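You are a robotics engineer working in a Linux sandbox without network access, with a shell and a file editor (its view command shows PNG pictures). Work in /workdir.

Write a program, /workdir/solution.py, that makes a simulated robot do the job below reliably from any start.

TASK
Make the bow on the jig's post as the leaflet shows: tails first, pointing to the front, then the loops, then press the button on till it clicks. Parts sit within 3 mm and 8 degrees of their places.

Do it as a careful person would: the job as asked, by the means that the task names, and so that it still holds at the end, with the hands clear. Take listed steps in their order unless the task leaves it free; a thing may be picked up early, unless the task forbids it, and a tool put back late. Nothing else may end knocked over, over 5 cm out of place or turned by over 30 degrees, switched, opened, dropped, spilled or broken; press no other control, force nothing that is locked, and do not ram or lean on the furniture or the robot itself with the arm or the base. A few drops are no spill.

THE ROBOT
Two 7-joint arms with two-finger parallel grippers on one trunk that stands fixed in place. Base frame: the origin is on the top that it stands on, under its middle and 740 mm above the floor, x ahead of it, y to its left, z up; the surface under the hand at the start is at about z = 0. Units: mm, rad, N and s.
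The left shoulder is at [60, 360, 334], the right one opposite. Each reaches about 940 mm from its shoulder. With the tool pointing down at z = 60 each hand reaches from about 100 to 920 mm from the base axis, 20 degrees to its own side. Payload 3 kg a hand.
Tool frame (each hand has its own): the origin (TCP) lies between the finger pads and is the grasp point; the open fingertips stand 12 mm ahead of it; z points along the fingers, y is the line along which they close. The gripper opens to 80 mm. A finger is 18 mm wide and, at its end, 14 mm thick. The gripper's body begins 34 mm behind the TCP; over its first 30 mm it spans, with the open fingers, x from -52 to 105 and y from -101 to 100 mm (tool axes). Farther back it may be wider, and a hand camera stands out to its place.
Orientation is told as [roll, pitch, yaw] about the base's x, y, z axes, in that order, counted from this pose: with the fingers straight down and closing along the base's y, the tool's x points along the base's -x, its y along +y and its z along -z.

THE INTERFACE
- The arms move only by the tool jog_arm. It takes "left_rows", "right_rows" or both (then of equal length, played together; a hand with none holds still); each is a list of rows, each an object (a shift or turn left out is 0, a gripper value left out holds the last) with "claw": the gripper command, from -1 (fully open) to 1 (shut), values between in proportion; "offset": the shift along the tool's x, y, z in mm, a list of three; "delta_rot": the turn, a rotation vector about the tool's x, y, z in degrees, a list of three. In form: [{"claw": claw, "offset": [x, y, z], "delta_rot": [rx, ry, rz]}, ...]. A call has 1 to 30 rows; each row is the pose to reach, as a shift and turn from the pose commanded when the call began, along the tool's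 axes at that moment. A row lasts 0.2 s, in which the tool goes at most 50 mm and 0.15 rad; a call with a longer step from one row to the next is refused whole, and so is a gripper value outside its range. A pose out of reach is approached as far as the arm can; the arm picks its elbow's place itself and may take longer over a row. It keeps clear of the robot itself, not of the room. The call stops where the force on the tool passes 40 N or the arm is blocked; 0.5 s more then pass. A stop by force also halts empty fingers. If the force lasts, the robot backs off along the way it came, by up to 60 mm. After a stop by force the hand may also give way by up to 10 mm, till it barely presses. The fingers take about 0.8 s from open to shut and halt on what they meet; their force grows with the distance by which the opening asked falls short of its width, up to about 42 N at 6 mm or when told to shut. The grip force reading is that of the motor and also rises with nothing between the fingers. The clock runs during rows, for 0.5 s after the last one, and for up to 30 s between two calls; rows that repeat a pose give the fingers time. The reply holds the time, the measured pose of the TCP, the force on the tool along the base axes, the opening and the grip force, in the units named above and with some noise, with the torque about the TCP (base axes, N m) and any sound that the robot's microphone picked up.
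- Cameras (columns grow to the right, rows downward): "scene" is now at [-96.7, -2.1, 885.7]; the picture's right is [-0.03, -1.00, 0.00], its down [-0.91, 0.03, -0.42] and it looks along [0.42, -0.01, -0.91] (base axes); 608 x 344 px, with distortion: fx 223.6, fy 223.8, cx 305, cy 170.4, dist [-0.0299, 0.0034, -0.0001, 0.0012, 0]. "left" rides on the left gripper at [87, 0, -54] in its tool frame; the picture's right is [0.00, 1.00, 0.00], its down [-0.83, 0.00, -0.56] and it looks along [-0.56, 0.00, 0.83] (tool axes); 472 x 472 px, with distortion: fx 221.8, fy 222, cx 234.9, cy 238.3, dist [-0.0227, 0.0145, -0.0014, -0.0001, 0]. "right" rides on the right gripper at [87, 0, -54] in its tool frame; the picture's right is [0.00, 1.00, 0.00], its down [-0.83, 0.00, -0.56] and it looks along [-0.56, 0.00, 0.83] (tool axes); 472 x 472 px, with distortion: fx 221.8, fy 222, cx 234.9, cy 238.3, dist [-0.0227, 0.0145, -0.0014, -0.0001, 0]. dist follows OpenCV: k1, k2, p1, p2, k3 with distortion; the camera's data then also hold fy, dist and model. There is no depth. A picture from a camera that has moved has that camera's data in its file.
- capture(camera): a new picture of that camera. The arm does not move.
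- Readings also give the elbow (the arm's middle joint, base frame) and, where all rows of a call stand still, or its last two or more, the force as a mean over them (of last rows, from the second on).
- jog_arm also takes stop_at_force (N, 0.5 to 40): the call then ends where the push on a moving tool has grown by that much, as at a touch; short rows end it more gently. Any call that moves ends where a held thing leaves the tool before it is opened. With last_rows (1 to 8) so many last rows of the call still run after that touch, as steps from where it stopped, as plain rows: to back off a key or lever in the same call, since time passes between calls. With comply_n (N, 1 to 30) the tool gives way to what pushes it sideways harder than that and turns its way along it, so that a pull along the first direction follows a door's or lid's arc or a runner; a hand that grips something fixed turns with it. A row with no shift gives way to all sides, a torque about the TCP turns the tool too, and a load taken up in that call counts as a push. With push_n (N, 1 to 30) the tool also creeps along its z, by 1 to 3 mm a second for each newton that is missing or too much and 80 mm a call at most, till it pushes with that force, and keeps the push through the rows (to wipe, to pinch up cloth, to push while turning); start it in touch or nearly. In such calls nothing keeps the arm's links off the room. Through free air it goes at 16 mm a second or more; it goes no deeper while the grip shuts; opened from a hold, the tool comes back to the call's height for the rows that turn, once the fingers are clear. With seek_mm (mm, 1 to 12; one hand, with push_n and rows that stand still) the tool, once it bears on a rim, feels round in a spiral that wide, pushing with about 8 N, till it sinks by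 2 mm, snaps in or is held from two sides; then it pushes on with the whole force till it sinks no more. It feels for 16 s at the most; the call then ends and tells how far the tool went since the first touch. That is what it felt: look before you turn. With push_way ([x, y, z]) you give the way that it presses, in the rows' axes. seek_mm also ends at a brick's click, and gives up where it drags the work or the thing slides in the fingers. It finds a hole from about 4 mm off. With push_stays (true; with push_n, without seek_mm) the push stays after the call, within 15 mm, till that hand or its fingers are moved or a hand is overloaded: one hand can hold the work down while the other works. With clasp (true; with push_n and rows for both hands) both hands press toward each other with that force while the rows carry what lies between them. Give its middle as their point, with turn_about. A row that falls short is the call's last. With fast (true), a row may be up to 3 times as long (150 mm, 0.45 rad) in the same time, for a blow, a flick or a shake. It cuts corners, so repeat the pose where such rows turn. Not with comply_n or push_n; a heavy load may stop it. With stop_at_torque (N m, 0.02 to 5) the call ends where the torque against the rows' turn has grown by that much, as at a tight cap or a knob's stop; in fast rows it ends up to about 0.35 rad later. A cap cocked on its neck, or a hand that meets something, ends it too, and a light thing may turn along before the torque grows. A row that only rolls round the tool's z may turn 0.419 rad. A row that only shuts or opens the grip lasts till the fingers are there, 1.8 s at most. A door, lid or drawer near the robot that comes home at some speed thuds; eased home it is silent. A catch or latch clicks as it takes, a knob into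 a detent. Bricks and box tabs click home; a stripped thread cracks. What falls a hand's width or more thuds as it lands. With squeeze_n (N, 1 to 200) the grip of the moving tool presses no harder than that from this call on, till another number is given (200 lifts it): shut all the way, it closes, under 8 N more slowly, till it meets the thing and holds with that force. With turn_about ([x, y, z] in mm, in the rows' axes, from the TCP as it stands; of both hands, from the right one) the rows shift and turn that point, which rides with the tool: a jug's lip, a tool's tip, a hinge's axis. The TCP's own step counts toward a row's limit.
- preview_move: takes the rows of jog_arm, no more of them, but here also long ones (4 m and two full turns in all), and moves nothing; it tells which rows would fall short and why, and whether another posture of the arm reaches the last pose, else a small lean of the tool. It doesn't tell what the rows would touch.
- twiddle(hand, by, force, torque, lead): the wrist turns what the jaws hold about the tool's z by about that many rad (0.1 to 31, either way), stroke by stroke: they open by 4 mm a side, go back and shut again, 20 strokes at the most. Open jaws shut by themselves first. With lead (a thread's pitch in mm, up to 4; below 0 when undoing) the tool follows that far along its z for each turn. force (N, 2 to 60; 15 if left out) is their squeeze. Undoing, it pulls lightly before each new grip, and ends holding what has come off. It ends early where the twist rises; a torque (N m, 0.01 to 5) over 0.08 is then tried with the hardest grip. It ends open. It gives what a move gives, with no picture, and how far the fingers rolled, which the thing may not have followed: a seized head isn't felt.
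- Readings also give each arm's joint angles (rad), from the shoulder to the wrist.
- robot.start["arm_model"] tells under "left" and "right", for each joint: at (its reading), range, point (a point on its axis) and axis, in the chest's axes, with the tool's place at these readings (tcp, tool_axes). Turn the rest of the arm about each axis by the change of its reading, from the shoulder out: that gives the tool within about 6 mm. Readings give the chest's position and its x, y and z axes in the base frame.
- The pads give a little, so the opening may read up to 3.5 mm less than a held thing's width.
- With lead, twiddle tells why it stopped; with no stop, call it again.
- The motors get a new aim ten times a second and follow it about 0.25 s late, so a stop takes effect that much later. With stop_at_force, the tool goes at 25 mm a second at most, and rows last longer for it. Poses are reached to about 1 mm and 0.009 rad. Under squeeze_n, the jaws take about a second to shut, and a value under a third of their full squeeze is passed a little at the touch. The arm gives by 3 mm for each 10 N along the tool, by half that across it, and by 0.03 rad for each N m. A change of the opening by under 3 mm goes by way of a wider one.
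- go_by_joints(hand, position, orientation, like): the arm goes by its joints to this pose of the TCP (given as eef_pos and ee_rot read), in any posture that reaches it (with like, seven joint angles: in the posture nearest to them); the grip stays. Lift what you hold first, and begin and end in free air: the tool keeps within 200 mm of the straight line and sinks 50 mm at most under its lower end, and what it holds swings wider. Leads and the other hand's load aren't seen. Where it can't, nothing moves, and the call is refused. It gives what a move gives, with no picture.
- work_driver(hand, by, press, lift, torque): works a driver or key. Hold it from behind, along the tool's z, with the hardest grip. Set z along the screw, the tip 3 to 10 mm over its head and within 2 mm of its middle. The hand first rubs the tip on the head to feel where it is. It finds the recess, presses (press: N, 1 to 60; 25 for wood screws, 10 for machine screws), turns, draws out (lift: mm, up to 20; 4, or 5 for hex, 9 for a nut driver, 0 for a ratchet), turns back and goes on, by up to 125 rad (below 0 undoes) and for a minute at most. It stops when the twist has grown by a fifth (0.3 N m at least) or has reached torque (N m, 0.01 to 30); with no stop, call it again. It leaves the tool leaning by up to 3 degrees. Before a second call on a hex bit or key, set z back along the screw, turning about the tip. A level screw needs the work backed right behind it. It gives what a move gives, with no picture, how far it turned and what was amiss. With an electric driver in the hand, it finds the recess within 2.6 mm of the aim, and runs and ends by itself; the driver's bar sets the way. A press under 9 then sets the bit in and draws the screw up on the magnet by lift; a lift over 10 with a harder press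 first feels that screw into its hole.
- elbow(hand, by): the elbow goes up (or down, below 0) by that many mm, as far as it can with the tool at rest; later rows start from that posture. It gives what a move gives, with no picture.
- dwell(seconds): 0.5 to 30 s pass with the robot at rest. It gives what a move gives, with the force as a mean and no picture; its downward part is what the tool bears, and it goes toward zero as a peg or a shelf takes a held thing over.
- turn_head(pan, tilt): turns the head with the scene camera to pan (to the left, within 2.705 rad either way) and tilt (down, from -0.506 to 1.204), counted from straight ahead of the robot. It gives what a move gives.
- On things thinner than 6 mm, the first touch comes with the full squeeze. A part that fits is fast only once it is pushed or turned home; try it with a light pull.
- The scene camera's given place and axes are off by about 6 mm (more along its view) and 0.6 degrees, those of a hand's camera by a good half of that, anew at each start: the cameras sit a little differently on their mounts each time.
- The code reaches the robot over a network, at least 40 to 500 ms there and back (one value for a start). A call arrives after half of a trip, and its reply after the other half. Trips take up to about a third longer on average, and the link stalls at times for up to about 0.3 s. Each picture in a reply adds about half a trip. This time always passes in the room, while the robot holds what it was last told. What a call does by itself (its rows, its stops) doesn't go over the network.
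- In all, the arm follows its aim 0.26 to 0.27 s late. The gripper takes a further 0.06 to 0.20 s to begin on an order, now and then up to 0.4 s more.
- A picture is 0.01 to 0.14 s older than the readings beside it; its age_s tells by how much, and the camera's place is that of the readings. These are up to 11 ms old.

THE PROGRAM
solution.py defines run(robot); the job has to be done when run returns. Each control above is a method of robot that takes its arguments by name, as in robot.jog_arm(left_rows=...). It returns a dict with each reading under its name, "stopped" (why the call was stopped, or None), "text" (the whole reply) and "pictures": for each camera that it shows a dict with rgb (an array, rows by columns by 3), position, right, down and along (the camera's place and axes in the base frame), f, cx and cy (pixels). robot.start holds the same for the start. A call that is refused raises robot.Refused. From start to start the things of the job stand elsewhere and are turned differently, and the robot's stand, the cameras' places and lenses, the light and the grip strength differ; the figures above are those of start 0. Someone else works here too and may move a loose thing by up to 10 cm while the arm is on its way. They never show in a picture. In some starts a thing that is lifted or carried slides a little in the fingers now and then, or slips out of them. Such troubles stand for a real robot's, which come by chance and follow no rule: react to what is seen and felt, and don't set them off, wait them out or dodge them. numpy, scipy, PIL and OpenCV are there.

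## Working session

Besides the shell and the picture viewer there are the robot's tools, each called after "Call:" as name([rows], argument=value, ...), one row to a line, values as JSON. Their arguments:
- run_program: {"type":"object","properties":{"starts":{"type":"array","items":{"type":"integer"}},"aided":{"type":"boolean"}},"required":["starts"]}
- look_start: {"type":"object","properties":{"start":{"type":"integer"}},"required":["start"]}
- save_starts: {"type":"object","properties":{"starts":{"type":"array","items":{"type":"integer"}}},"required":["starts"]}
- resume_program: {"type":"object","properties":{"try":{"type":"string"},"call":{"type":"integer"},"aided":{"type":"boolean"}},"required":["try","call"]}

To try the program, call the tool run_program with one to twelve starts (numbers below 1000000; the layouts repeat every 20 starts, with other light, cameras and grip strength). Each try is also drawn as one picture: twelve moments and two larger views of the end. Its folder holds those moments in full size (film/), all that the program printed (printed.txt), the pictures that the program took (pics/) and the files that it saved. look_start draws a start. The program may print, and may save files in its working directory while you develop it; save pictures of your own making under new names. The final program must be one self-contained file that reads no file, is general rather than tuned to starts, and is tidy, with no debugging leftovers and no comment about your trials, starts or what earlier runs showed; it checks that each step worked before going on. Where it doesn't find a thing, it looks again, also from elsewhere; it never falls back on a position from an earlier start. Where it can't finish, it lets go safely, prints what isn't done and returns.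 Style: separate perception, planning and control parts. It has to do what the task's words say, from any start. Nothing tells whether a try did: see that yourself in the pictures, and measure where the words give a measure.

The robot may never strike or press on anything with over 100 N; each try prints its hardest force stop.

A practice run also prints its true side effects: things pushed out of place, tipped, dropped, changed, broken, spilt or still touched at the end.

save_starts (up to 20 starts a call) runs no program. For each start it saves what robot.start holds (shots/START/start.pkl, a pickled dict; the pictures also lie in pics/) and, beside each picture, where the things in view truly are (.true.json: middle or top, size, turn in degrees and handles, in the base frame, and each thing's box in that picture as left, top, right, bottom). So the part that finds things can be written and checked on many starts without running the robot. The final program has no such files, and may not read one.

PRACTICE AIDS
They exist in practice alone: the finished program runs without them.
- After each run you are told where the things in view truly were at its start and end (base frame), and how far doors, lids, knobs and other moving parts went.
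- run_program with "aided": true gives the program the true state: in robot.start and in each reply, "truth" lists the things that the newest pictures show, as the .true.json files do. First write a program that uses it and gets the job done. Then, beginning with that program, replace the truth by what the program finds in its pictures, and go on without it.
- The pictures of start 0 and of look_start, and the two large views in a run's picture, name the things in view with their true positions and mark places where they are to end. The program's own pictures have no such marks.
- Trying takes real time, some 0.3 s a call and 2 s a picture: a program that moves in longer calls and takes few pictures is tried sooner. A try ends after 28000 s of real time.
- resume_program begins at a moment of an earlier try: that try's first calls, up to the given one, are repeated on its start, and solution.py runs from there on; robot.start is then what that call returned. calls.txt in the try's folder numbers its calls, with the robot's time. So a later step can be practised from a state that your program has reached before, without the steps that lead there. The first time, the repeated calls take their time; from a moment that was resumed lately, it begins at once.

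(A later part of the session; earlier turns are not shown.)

View /workdir/pics/scenes0.png

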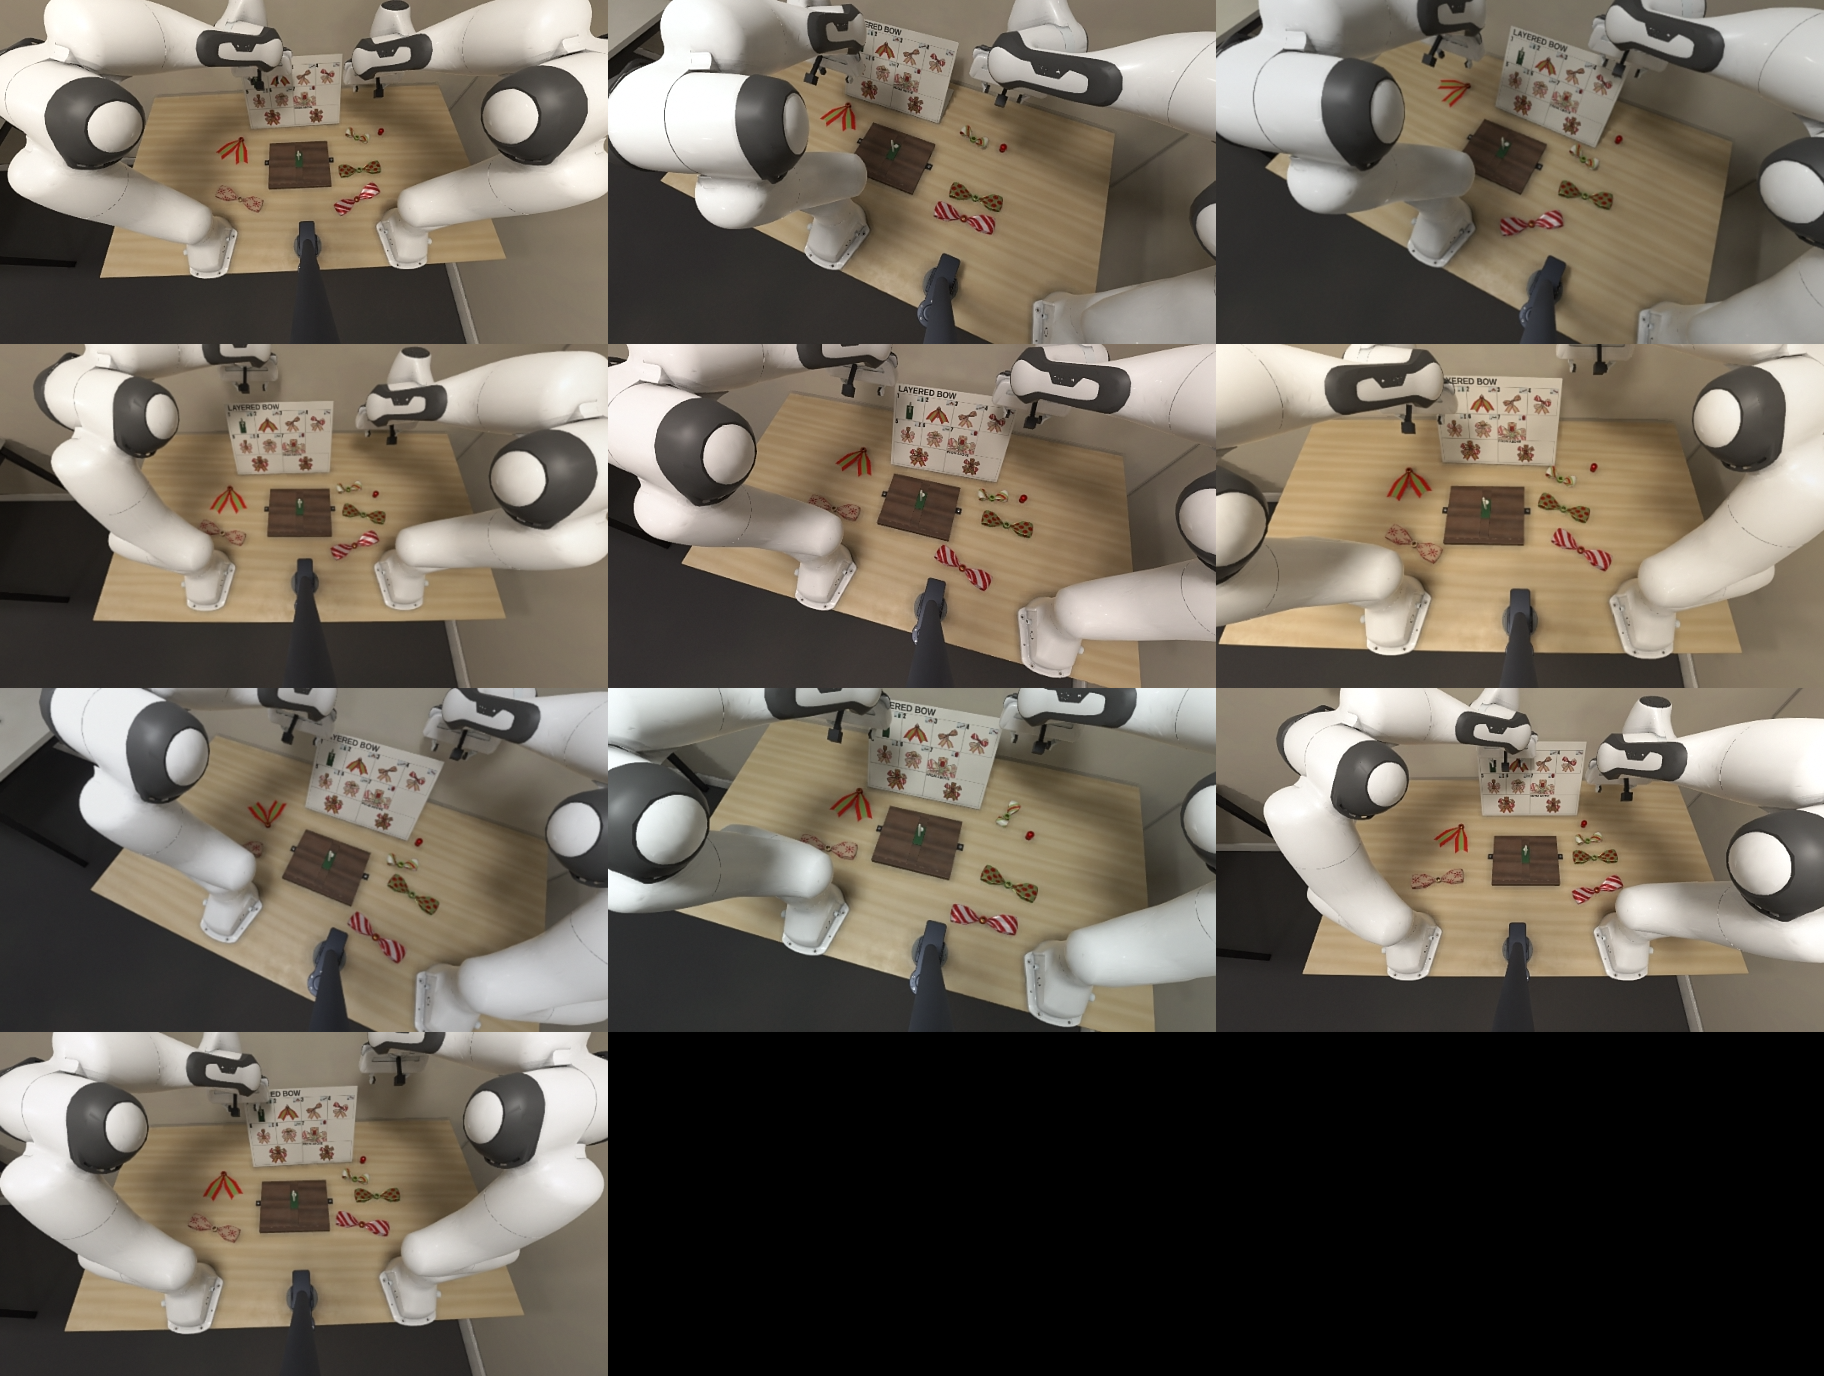

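View /workdir/pics/scenes1.png

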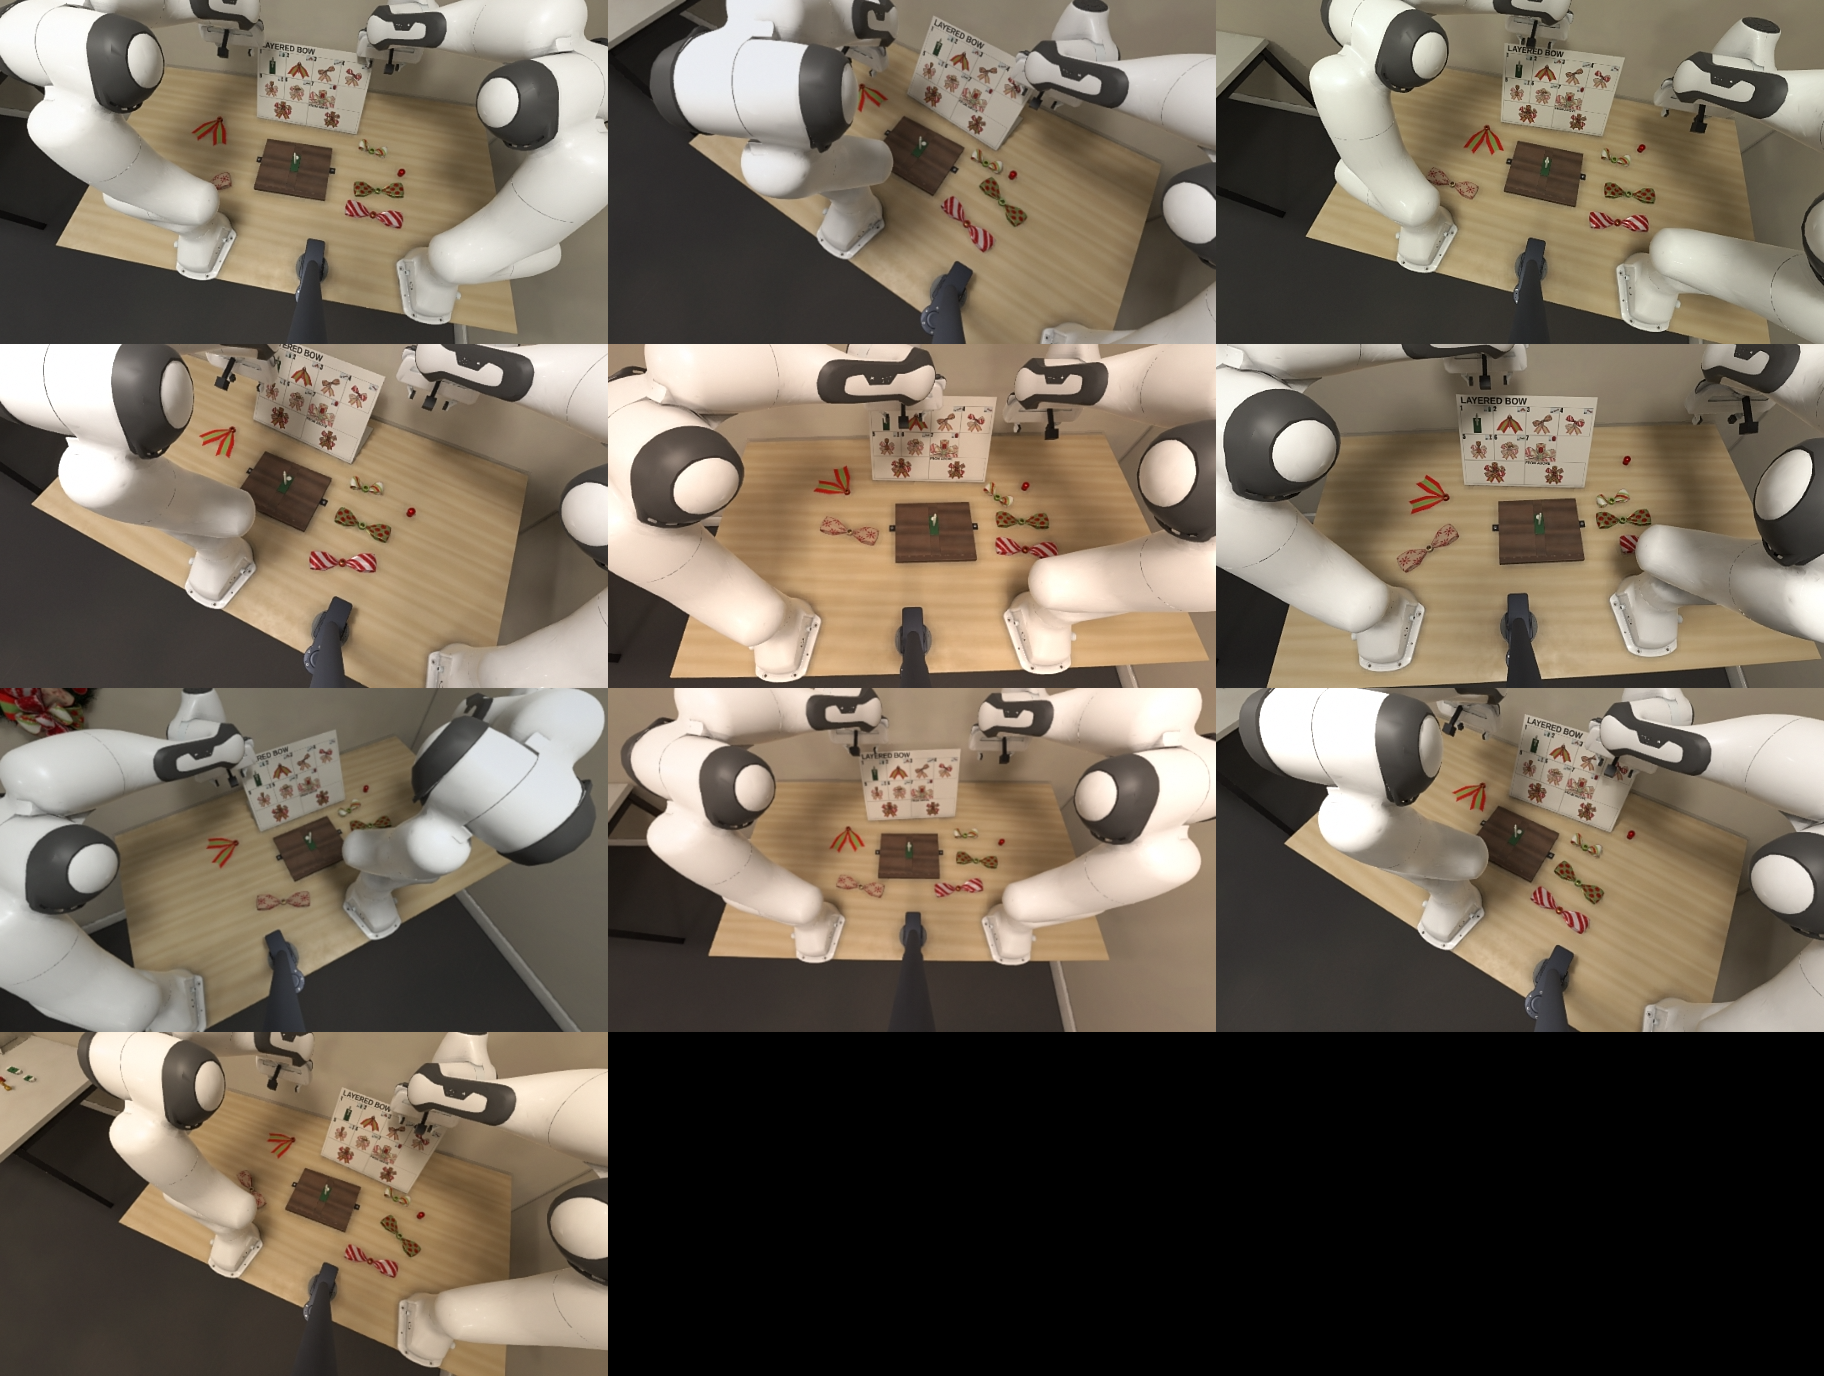

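```bash
mkdir -p /workdir/dev; cd /workdir/dev; cat > base.py <<'E'
import math, pickle
import numpy as np, cv2
from scipy.spatial.transform import Rotation as Rot

R0 = np.diag([-1.0, 1.0, -1.0])
CAM_T = np.array([87.0, 0, -54])
def rot_of(rpy): return Rot.from_euler('xyz', rpy).as_matrix() @ R0
def tool(yaw=0, pitch=0, roll=0):
    return Rot.from_euler('xyz', np.radians([roll, pitch, yaw])).as_matrix() @ R0

class Bot:
    def __init__(s, robot):
        s.r = robot; s.last = robot.start; s.n = 0; s.log = []
    def pose(s, h):
        return np.array(s.last[h+'_eef_pos'], float), rot_of(s.last[h+'_ee_rot'])
    def call(s, name, **k):
        s.last = getattr(s.r, name)(**k)
        return s.last
    def brief(s, h, tag=''):
        l = s.last
        print(tag, 't', l['time_s'], l[h+'_eef_pos'], np.round(np.degrees(l[h+'_ee_rot']),1), 'F', l[h+'_wrist_force'], 'T', l[h+'_ft_torque'], 'w', l[h+'_grip_width'], l[h+'_finger_force'], 'q', l[h+'_joint angles'], 'STOP' if l['stopped'] else '', l['stopped'] or '', {k:v for k,v in l.items() if 'sound' in k or 'heard' in k})
    def move(s, h, p=None, R=None, step=40, claw=None, hold=0, **k):
        while True:
            p0, Ra = s.pose(h)
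            p1 = p0 if p is None else np.array(p, float)
            R1 = Ra if R is None else R
            d = Ra.T @ (p1 - p0); w = Rot.from_matrix(Ra.T @ R1).as_rotvec()
            n = max(1, math.ceil(np.linalg.norm(d)/step), math.ceil(np.linalg.norm(w)/0.14))
            m = min(n, 30-hold)
            rows = [dict(offset=(d*i/n).tolist(), delta_rot=np.degrees(w*i/n).tolist()) for i in range(1, m+1)]
            if claw is not None:
                for r in rows: r['claw'] = claw
            rows += [rows[-1]]*hold
            s.call('jog_arm', **{h+'_rows': rows}, **k)
            if m == n or s.last['stopped']: return s.last
    def grip(s, h, claw, **k):
        return s.call('jog_arm', **{h+'_rows': [dict(claw=claw)]}, **k)
    def cap(s, c, tag=None):
        r = s.r.capture(camera=c)
        p = r['pictures'][c]
        s.log.append(dict(tag=tag, cam=c, pic=p, read={k:v for k,v in r.items() if k!='pictures'}))
        return r
    def save(s):
        pickle.dump(s.log, open('log.pkl', 'wb'))
    def truth(s):
        return {t['name']: t for t in s.last.get('truth', [])}
E
cat > e1.py <<'E'
def run(robot):
    b = Bot(robot)
    print(type(robot.start['truth']), robot.start['truth'])
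    h='left'
    b.move('right',[400,-300,300]); b.brief('right'); print(b.last['text']); print(b.last.keys())
    b.move(h,[400,126,330]); b.brief(h)
    R=tool(0,-26)
    for cam in ([400,34,250],[480,130,270],[480,-60,270],[440,-60,180],[440,130,180],[470,130,110],[470,-60,110]):
        p=np.array(cam)-R@CAM_T
        if p[2]<130: 
            R=tool(0,-26)
        b.move(h,p,R); b.brief(h)
        r=b.cap(h)
    print(r['text'], r.keys())
    b.save()
E
cat base.py e1.py > ../solution.py; python - <<'E'
exec(open('/workdir/dev/base.py').read())
R=tool(0,-26)
print(R, R@CAM_T, R@np.array([-0.56,0,0.83]))
E
```

```text
[[-0.89879405  0.          0.43837115]
 [ 0.          1.          0.        ]
 [-0.43837115  0.         -0.89879405]] [-101.86712395    0.           10.39658873] [ 0.86717272  0.         -0.50051122]
```

```bash
cd /workdir/dev; cat > e1.py <<'E'
def run(robot):
    b = Bot(robot)
    print(type(robot.start['truth']), robot.start['truth'])
    h='left'
    b.move('right',[400,-300,300]); b.brief('right'); print(b.last['text']); print(b.last.keys())
    b.move(h,[400,126,330]); b.brief(h)
    R=tool(0,-26)
    for cam in ([420,34,280],[520,140,270],[520,34,270],[520,-70,270],[480,-70,180],[480,34,180],[480,140,180]):
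        p=np.array(cam)-R@CAM_T
        b.move(h,p,R); b.brief(h)
        r=b.cap(h)
    R=tool(0,-5)
    for cam in ([470,130,170],[470,-60,170]):
        p=np.array(cam)-R@CAM_T
        b.move(h,p,R); b.brief(h)
        r=b.cap(h)
    print(r['text'], r.keys())
    b.move(h,[400,126,300],tool())
    # parts
    T=np.array
    for h,pts in (('left',[(360,20,200),(360,20,130),(434,306,140),(434,306,60),(220,267,140),(196,267,70)]),('right',[(467,-249,140),(467,-249,70),(489,-362,70),(303,-236,120),(303,-236,70),(174,-207,120),(174,-207,70)])):
        for p in pts:
            q=b.pose(h)[0]
            if np.hypot(q[0]-p[0],q[1]-p[1])>5:
                b.move(h,[q[0],q[1],max(q[2],150)])
                b.move(h,[p[0],p[1],max(p[2],150)],tool())
            b.move(h,p,tool()); b.brief(h); b.cap(h)
        b.move(h,b.pose(h)[0]+[0,0,200])
    b.save()
E
cat base.py e1.py > ../solution.py
```

```text
(no output)
```

Call:
run_program(starts=[0], aided=true)

```text
start 0: the program ran to its end; ended at 63 s after 67 calls; force stops 0; side effects: none; picture: runs/003_start0/film.png
truly, at the start (base frame, mm): banded ribbon tails middle [434.0, 306.0, 6.0], turned -113.0 degrees; snowflake ribbon loops middle [196.0, 267.0, 15.0], turned -112.0 degrees; red striped ribbon loops middle [174.0, -207.0, 15.0], turned -62.0 degrees; dotted ribbon loops middle [303.0, -236.0, 15.0], turned -85.0 degrees; small lime ribbon loops middle [467.0, -249.0, 20.0], turned -118.0 degrees; red bow button middle [489.0, -362.0, 17.0], turned -75.0 degrees; bow leaflet middle [643.0, 34.0, 133.0], turned -89.0 degrees; green bow back middle [360.0, 20.0, 51.0], turned -90.0 degrees
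truly, at the end (base frame, mm): banded ribbon tails middle [434.0, 306.0, 6.0], turned -113.0 degrees; snowflake ribbon loops middle [196.0, 267.0, 15.0], turned -112.0 degrees; red striped ribbon loops middle [174.0, -207.0, 15.0], turned -62.0 degrees; dotted ribbon loops middle [303.0, -236.0, 15.0], turned -85.0 degrees; small lime ribbon loops middle [467.0, -249.0, 20.0], turned -118.0 degrees; red bow button middle [489.0, -362.0, 17.0], turned -75.0 degrees; green bow back middle [360.0, 20.0, 51.0], turned -90.0 degrees
.1, 0.3] T [0.0, -0.01, 0.02] w 79.9 0.1 q [0.264, 0.227, 0.07, 2.358, -0.908, 0.202, 1.196]   {}
 t 14.7 [561.2, 129.6, 123.6] [ 0.2 -5.   0.1] F [0.6, 0.7, -0.7] T [-0.04, -0.01, -0.01] w 79.9 0.1 q [0.07, 0.342, 0.349, 2.265, -0.326, 0.496, 0.679]   {}
 t 16.5 [560.9, -59.1, 123.9] [ 0.2 -4.9 -0.2] F [-0.3, 0.6, -0.2] T [0.0, -0.02, -0.01] w 79.9 0.0 q [0.361, 0.593, 0.37, 1.85, -0.407, 0.703, 0.97]   {}
taken dict_keys(['stopped', 'text', 'taken', 'truth', 'pictures'])
 t 22.1 [360.4, 20.2, 200.0] [-0.3  0.   0.1] F [0.3, 0.6, 0.3] T [0.02, 0.0, 0.0] w 79.9 0.0 q [0.218, -0.086, 0.632, 2.536, 0.087, 0.674, 0.782]   {}
 t 23.3 [359.7, 20.6, 130.3] [-0.1  0.2 -0.4] F [0.1, 0.0, -0.8] T [-0.02, -0.03, 0.01] w 79.9 0.1 q [0.216, 0.127, 0.609, 2.557, -0.15, 0.487, 0.948]   {}
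 t 27.5 [433.5, 306.1, 139.8] [ 0.1 -0.4  0.2] F [-0.4, 0.9, 0.0] T [-0.01, -0.01, 0.04] w 79.9 0.0 q [-0.084, -0.112, 0.243, 2.803, 0.056, 0.44, 0.11]   {}
 t 28.7 [434.2, 307.0, 58.2] [ 0.2  0.1 -0.3] F [-0.5, 0.7, 0.2] T [-0.02, 0.01, 0.0] w 79.9 0.0 q [-0.075, 0.195, 0.171, 2.768, -0.19, 0.187, 0.276]   {}
 t 33.7 [308.9, 284.1, 150.6] [ 0.2  0.2 -0.2] F [0.5, 0.7, 0.1] T [0.01, -0.02, -0.01] w 79.9 0.0 q [-0.654, -1.34, 1.388, 3.032, 1.36, 1.363, -0.546]   {}
 t 36.3 [308.9, 284.1, 150.7] [ 0.2  0.2 -0.2] F [-0.6, 0.4, 0.0] T [0.03, -0.02, 0.0] w 79.9 0.1 q [-0.654, -1.34, 1.388, 3.032, 1.36, 1.363, -0.546]   {}
 t 41.5 [466.9, -249.5, 139.4] [0. 0. 0.] F [-0.2, 0.5, 0.1] T [0.0, 0.01, -0.01] w 80.0 0.0 q [0.157, 0.005, 0.108, 2.66, -0.002, 0.478, 0.265]   {}
 t 42.7 [467.2, -248.0, 70.6] [0. 0. 0.] F [-0.2, 0.0, 0.3] T [0.01, -0.01, -0.01] w 80.0 0.1 q [0.168, 0.222, 0.087, 2.642, -0.068, 0.279, 0.319]   {}
 t 47.8 [488.4, -363.6, 70.0] [0.1 0.3 0. ] F [0.0, -0.6, 0.2] T [0.03, -0.01, 0.0] w 80.0 0.0 q [0.012, 0.232, -0.017, 2.621, 0.017, 0.291, -0.021]   {}
 t 52.7 [302.4, -235.2, 120.7] [-0.1 -0.1  0.1] F [0.2, -0.4, 0.0] T [-0.03, -0.03, -0.01] w 80.0 0.0 q [-0.436, -0.689, 1.292, 3.026, 1.162, 0.726, -0.269]   {}
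 t 54.0 [302.8, -236.2, 69.4] [-0.1 -0.2  0.1] F [0.4, 0.6, -0.3] T [0.02, 0.02, 0.01] w 80.0 0.0 q [-0.841, -0.424, 1.719, 2.969, 1.337, 0.428, -0.421]   {}
 t 57.8 [280.8, -229.9, 150.6] [0.  0.2 0. ] F [-0.4, 0.6, 0.2] T [-0.02, 0.04, -0.03] w 80.0 0.1 q [-0.456, -1.719, 1.494, 3.035, 1.51, 1.73, -0.349]   {}
 t 60.5 [279.0, -228.0, 150.5] [0.  0.7 0. ] F [1.0, 0.1, -0.2] T [-0.03, 0.0, -0.02] w 80.0 0.0 q [-0.454, -1.716, 1.491, 3.032, 1.503, 1.735, -0.344]   {}
```

```bash
cd /workdir/runs/003_start0; ls . pics film; head -c 5000 printed.txt; head -20 calls.txt
```

```text
.:
calls.txt
film
film.png
log.pkl
pics
printed.txt
solution.py

film:
00_0s.png
01_6s.png
02_12s.png
03_19s.png
04_24s.png
05_30s.png
06_41s.png
07_46s.png
08_52s.png
09_57s.png
10_63s.png
11_63s.png

pics:
000_left.json
000_left.png
000_right.json
000_right.png
000_scene.json
000_scene.png
004_left.json
004_left.png
007_left.json
007_left.png
009_left.json
009_left.png
011_left.json
011_left.png
013_left.json
013_left.png
016_left.json
016_left.png
018_left.json
018_left.png
020_left.json
020_left.png
022_left.json
022_left.png
028_left.json
028_left.png
030_left.json
030_left.png
035_left.json
035_left.png
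037_left.json
037_left.png
042_left.json
042_left.png
047_left.json
047_left.png
053_right.json
053_right.png
055_right.json
055_right.png
060_right.json
060_right.png
065_right.json
065_right.png
067_right.json
067_right.png
072_right.json
072_right.png
076_right.json
076_right.png
<class 'list'> [{'name': 'banded ribbon tails', 'centre': [434.0, 306.0, 6.0], 'size': [162.0, 134.0, 12.0], 'yaw': -113.0, 'tilt': 0, 'foot_top_z': [0.0, 12.0]}, {'name': 'snowflake ribbon loops', 'centre': [196.0, 267.0, 15.0], 'size': [200.0, 50.0, 30.0], 'yaw': -112.0, 'tilt': 0, 'foot_top_z': [0.0, 30.0]}, {'name': 'red striped ribbon loops', 'centre': [174.0, -207.0, 15.0], 'size': [200.0, 50.0, 30.0], 'yaw': -62.0, 'tilt': 0, 'foot_top_z': [0.0, 30.0]}, {'name': 'dotted ribbon loops', 'centre': [303.0, -236.0, 15.0], 'size': [180.0, 50.0, 30.0], 'yaw': -85.0, 'tilt': 0, 'foot_top_z': [0.0, 30.0]}, {'name': 'small lime ribbon loops', 'centre': [467.0, -249.0, 20.0], 'size': [111.0, 38.0, 40.0], 'yaw': -118.0, 'tilt': 0, 'foot_top_z': [0.0, 40.0]}, {'name': 'red bow button', 'centre': [489.0, -362.0, 17.0], 'size': [25.0, 25.0, 33.0], 'yaw': -75.0, 'tilt': 0, 'foot_top_z': [0.0, 33.0]}, {'name': 'bow leaflet', 'centre': [643.0, 34.0, 133.0], 'size': [420.0, 193.0, 265.0], 'yaw': -89.0, 'tilt': 0, 'foot_top_z': [0.0, 265.0]}, {'name': 'green bow back', 'centre': [360.0, 20.0, 51.0], 'size': [30.0, 70.0, 81.0], 'yaw': -90.0, 'tilt': 0, 'foot_top_z': [10.0, 91.0]}]
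 t 1.4 [399.1, -300.3, 299.9] [ 0.1 -0.2  0. ] F [-0.2, -0.7, -0.4] T [0.0, 0.0, -0.02] w 80.0 0.1 q [0.14, -0.611, 0.033, 2.74, 0.024, 1.009, 0.155]   {}
time_s: 1.4
left_eef_pos: [533.4, 125.7, 298.4]
left_ee_rot: [0.0, 0.0, 0.0]
left_wrist_force: [0.1, -0.1, -0.3]
left_ft_torque: [0.0, -0.01, 0.01]
left_grip_width: 79.9
left_finger_force: 0.1
left_joint angles: [0.344, -0.021, 0.115, 2.185, 0.003, 0.977, 0.457]
left_elbow: [128.0, 325.5, 652.9]
right_eef_pos: [399.1, -300.3, 299.9]
right_ee_rot: [0.002, -0.003, 0.0]
right_wrist_force: [-0.2, -0.7, -0.4]
right_ft_torque: [0.0, 0.0, -0.02]
right_grip_width: 80.0
right_finger_force: 0.1
right_joint angles: [0.14, -0.611, 0.033, 2.74, 0.024, 1.009, 0.155]
right_elbow: [-52.6, -371.1, 638.7]
right joints allow a turn about the tool's z of: [2.793, -4.712]
chest position: [-0.0, 0.0, 333.9]
chest axes: [[1.0, -0.0001, 0.0], [0.0001, 1.0, 0.0], [0.0, 0.0, 1.0]]
head pan, tilt: [-0.033, 1.133]
dict_keys(['stopped', 'text', 'time_s', 'left_eef_pos', 'left_ee_rot', 'left_wrist_force', 'left_ft_torque', 'left_grip_width', 'left_finger_force', 'left_joint angles', 'left_elbow', 'right_eef_pos', 'right_ee_rot', 'right_wrist_force', 'right_ft_torque', 'right_grip_width', 'right_finger_force', 'right_joint angles', 'right_elbow', "right joints allow a turn about the tool's z of", 'chest position', 'chest axes', 'head pan, tilt', 'truth', 'pictures'])
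 t 3.0 [399.7, 126.3, 328.6] [ 0.  -0.1  0. ] F [-0.7, -0.1, 0.5] T [0.05, 0.02, -0.05] w 79.9 0.0 q [0.412, -0.414, 0.18, 2.503, 0.082, 1.047, 0.536]   {}
 t 4.7 [521.6, 32.8, 269.8] [ -0.1 -25.5   0.3] F [-0.5, 0.2, -0.4] T [-0.02, -0.01, 0.0] w 79.9 0.2 q [0.276, 0.014, 0.361, 2.334, -0.576, 0.501, 1.108]   {}
 t 6.3 [623.4, 141.3, 261.0] [ -0.1 -26.2  -0.2] F [-1.3, 0.9, 0.2] T [0.0, 0.0, -0.04] w 79.9 0.0 q [0.124, 0.12, 0.241, 2.258, -0.51, 0.377, 0.791]   {}
 t 7.7 [620.2, 32.9, 259.3] [  0.3 -26.2  -0.1] F [-0.7, 0.5, -0.5] T [0.0, -0.04, 0.0] w 79.9 0.0 q [0.283, 0.251, 0.271, 2.059, -0.627, 0.522, 1.031]   {}
 t 9.1 [622.1, -70.4, 259.5] [  0.2 -26.    0. ] F [-0.4, -0.3, -0.6] T [-0.04, -0.01, 0.0] w 79.9 0.0 q [0.433, 0.429, 0.288, 1.787, -0.663, 0.682, 1.145]   {}
 t 10.5 [582.1, -70.6, 171.1] [ -0.5 -26.2   0.3] F [0.6, 0.3, 1.0] T [0.01, 0.02, -0.02] w 79.9 0.0 q [0.511, 0.487, 0.204, 1.925, -0.829, 0.511, 1.37]   {}
 t 11.9 [583.0, 34.7, 170.2] [  0.  -25.8  -0.5] F [0.1, -0.2, 0.1] T [0.0, -0.01, 0.03] w 79.9 0.1 q [0.386, 0.337, 0.152, 2.171, -0.862, 0.351, 1.286]   {}
 t 13.3 [581.2, 140.9, 169.0] [  0.  -25.9   0.3] F [-0.5, -0.1, 0.3] T [0.0, -0.01, 0.02] w 79.9 0.1 q [0.264, 0.227, 0.07, 2.358, -0.908, 0.202, 1.196]   {}
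 t 14.7 [561.2, 129.6, 123.6] [ 0.2 -5.   0.1] F [0.6, 0.7, -0.7] T [-0.04, -0.01, -0.01] w 79.9 0.1 q [0.07, 0.342, 0.349, 2.265, -0.326, 0.496, 0.679]   {}
 t 16.5 [560.9, -59.1, 123.9] [ 0.2 -4.9 -0.2] F [-0.3, 0.6, -0.2] T [0.0, -0.02, -0.01] w 79.9 0.0 q [0.361, 0.593, 0.37, 1.85, -0.407, 0.703, 0.97]   {}
taken dict_keys(['stopped', 'text', 'taken', 'truth', 'pictures'])
 t 22.1 [360.4, 20.2, 200.0] [-0.3  0.   0.1] F [0.3, 0.6, 0.3] T [0.02, 0.0, 0.0] w 79.9 0.0 q [0.218, -0.086, 0.632, 2.536, 0.087, 0.674, 0.782]   {}
 t 23.3 [359.7, 20.6, 130.3] [-0.1  0.2 -0.4] F [0.1, 0.0, -0.8] T [-0.02, -0.03, 0.01] w 79.9 0.1 q [0.216, 0.127, 0.609, 2.557, -0.15, 0.487, 0.948]   {}
 t 27.5 [433.5, 306.1, 139.8] [ 0.1 -0.4  0.2] F [-0.4, 0.9, 0.0] T [-0.01, -0.01, 0.04] w 79.9 0.0 q [-0.084, -0.112, 0.243, 2.803, 0.056, 0.44, 0.11]   {}
 t 28.7 [434.2, 307.0, 58.2] [ 0.2  0.1 -0.3] F [-0.5, 0.7, 0.2] T [-0.02, 0.01, 0.0] w 79.9 0.0 q [-0.075, 0.195, 0.171, 2.768, -0.19, 0.187, 0.276]   {}
 t 33.7 [308.9, 284.1, 150.6] [ 0.2  0.2 -0.2] F [0.5, 0.7, 0.1] T [0.01, -0.02, -0.01] w 79.9 0.0 q [-0.654, -1.34, 1.388, 3.032, 1.36, 1.1 1.4 s jog_arm
2 3.0 s jog_arm
3 4.7 s jog_arm
4 4.8 s capture
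5 6.3 s jog_arm
6 6.4 s capture
7 7.7 s jog_arm
8 7.8 s capture
9 9.1 s jog_arm
10 9.2 s capture
11 10.5 s jog_arm
12 10.6 s capture
13 11.9 s jog_arm
14 12.0 s capture
15 13.3 s jog_arm
16 13.4 s capture
17 14.7 s jog_arm
18 14.8 s capture
19 16.5 s jog_arm
20 16.6 s capture
```

```bash
cd /workdir; cat > dev/mont.py <<'E'
import sys
from PIL import Image, ImageDraw
# mont.py out cols scale rot files...
out,cols,sc,rot=sys.argv[1],int(sys.argv[2]),float(sys.argv[3]),int(sys.argv[4])
ims=[Image.open(f).convert('RGB') for f in sys.argv[5:]]
ims=[i.rotate(rot).resize((int(i.width*sc),int(i.height*sc)),Image.LANCZOS) for i in ims]
w=max(i.width for i in ims);h=max(i.height for i in ims)
W=Image.new('RGB',(w*cols,h*((len(ims)+cols-1)//cols)))
for k,i in enumerate(ims):
    ImageDraw.Draw(i).text((3,3),sys.argv[5+k].split('/')[-1],fill=(0,255,255))
    W.paste(i,((k%cols)*w,(k//cols)*h))
W.save(out)
E
P=runs/003_start0/pics; python dev/mont.py pics/a.png 2 1.7 180 $P/007_left.png $P/011_left.png $P/018_left.png $P/013_left.png;  python dev/mont.py pics/b.png 2 1.7 180 $P/020_left.png $P/022_left.png
```

```text
(no output)
```

View /workdir/pics/a.png

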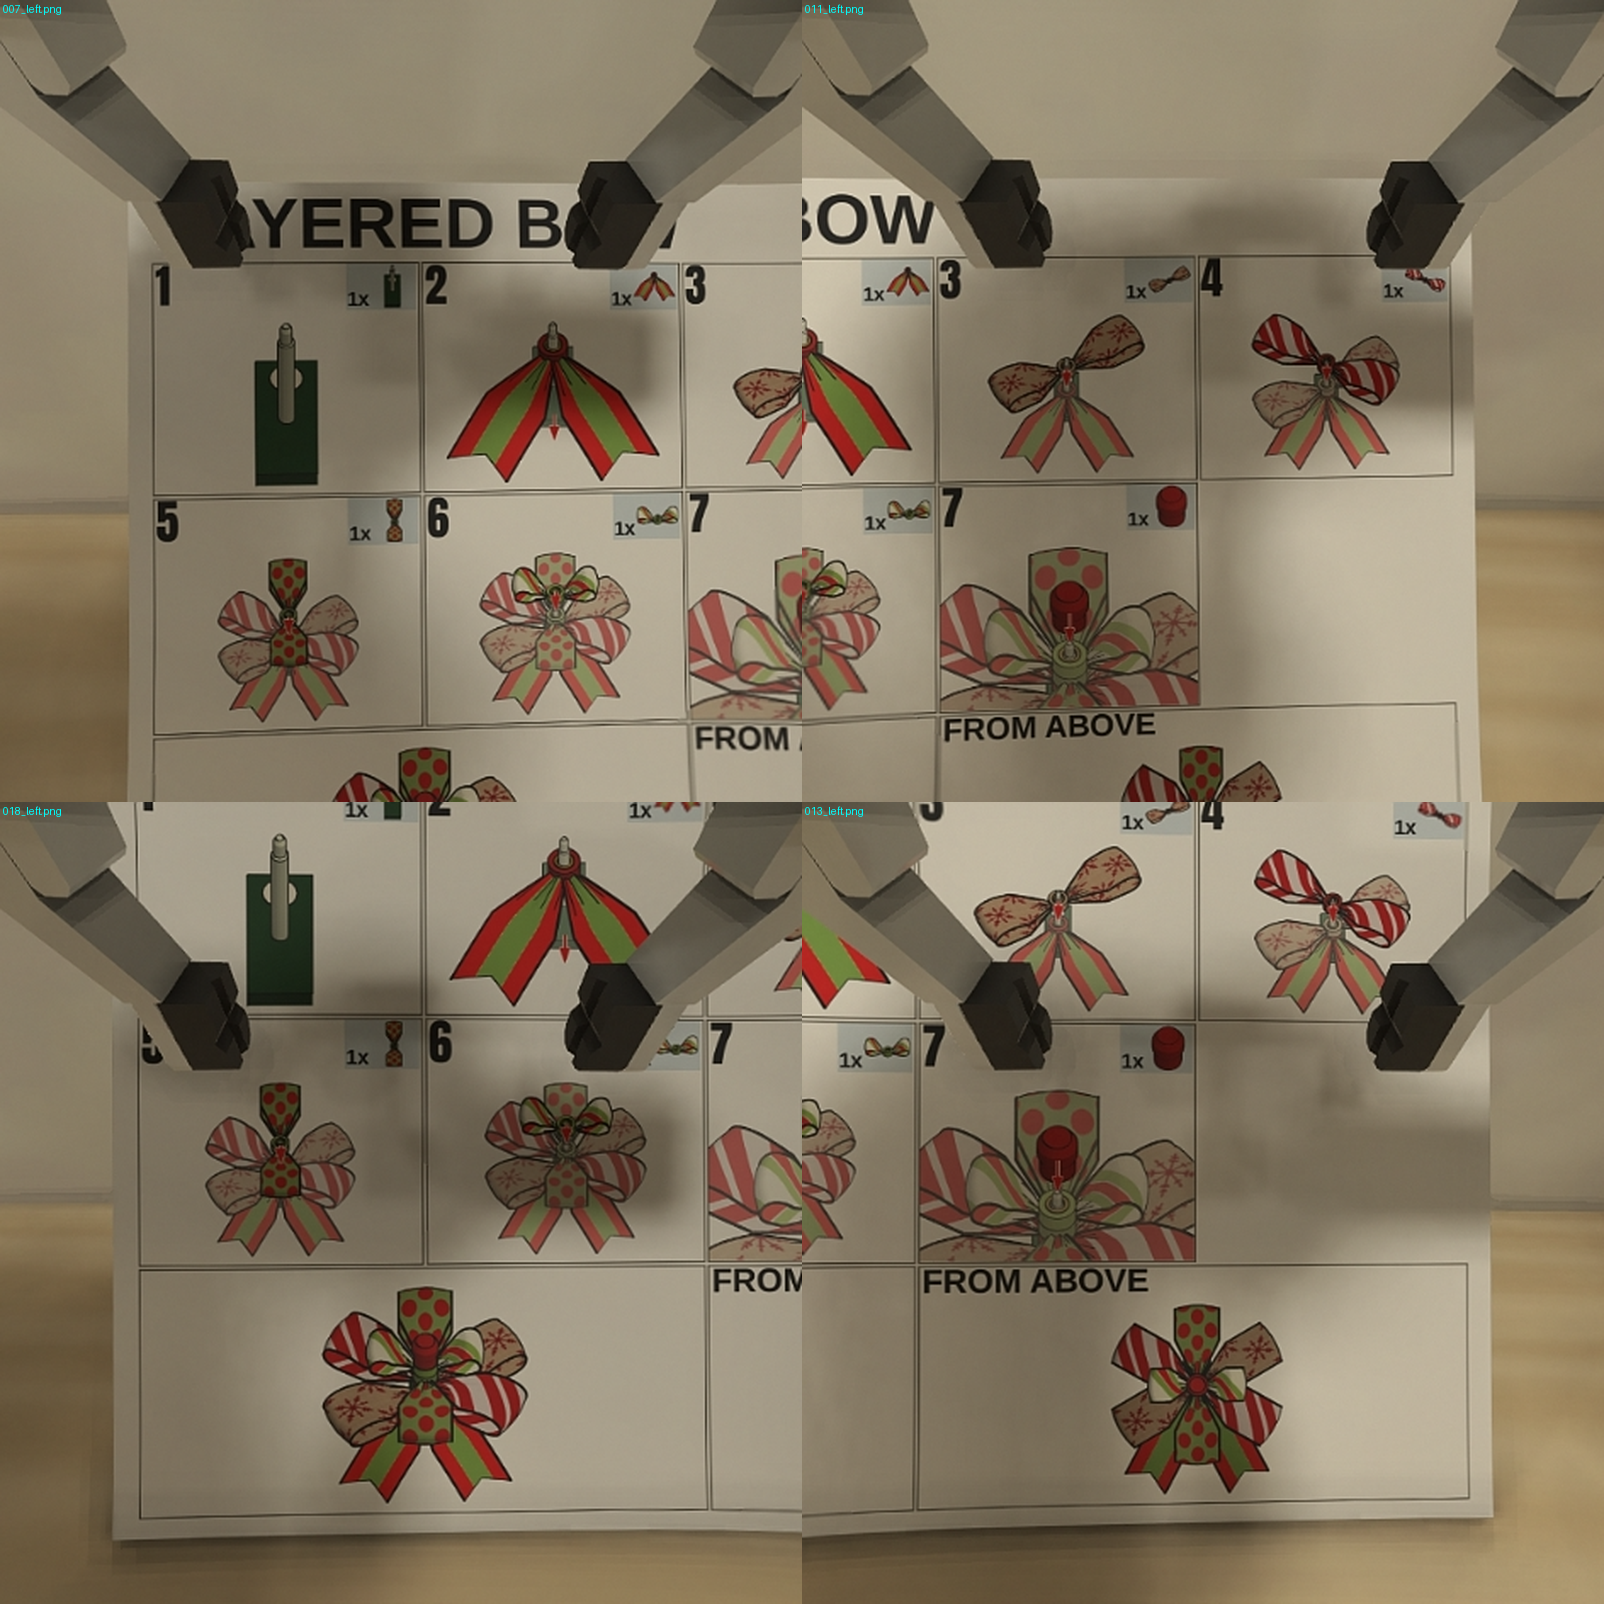

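```bash
cd /workdir; cat > dev/rect.py <<'E'
import json,numpy as np,cv2
P='runs/003_start0/pics/'
def load(n):
    c=json.load(open(P+n+'.json')); return cv2.imread(P+n+'.png'),c
def proj(c,X):
    d=X-np.array(c['position']); x=d@c['right'];y=d@c['down'];z=d@c['along']
    x=x/z;y=y/z;k1,k2,p1,p2,k3=c['dist'];r2=x*x+y*y;k=1+k1*r2+k2*r2*r2
    return c['f']*(x*k+2*p1*x*y+p2*(r2+2*x*x))+c['cx'],c['fy']*(y*k+p1*(r2+2*y*y)+2*p2*x*y)+c['cy']
outs=[]
for n in ['013_left','022_left']:
    im,c=load(n)
    t=np.radians(30);ya=np.radians(1)
    ex=np.array([np.sin(ya),-np.cos(ya),0]);fw=np.array([np.cos(ya),np.sin(ya),0])
    ey=fw*np.sin(t)+np.array([0,0,np.cos(t)])
    o=np.array([547,34,0.])
    s=6
    u,v=np.meshgrid(np.arange(30,190,1/s),np.arange(115,-5,-1/s))
    X=o+u[...,None]*ex+v[...,None]*ey
    a,b=proj(c,X)
    outs.append(cv2.remap(im,a.astype('f'),b.astype('f'),cv2.INTER_CUBIC))
cv2.imwrite('pics/a.png',np.hstack(outs))
E
python dev/rect.py; P=runs/003_start0/pics; python dev/mont.py pics/b.png 3 1.3 180 $P/028_left.png $P/030_left.png $P/035_left.png $P/037_left.png $P/055_right.png $P/060_right.png $P/067_right.png $P/042_left.png $P/076_right.png
```

```text
(no output)
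```

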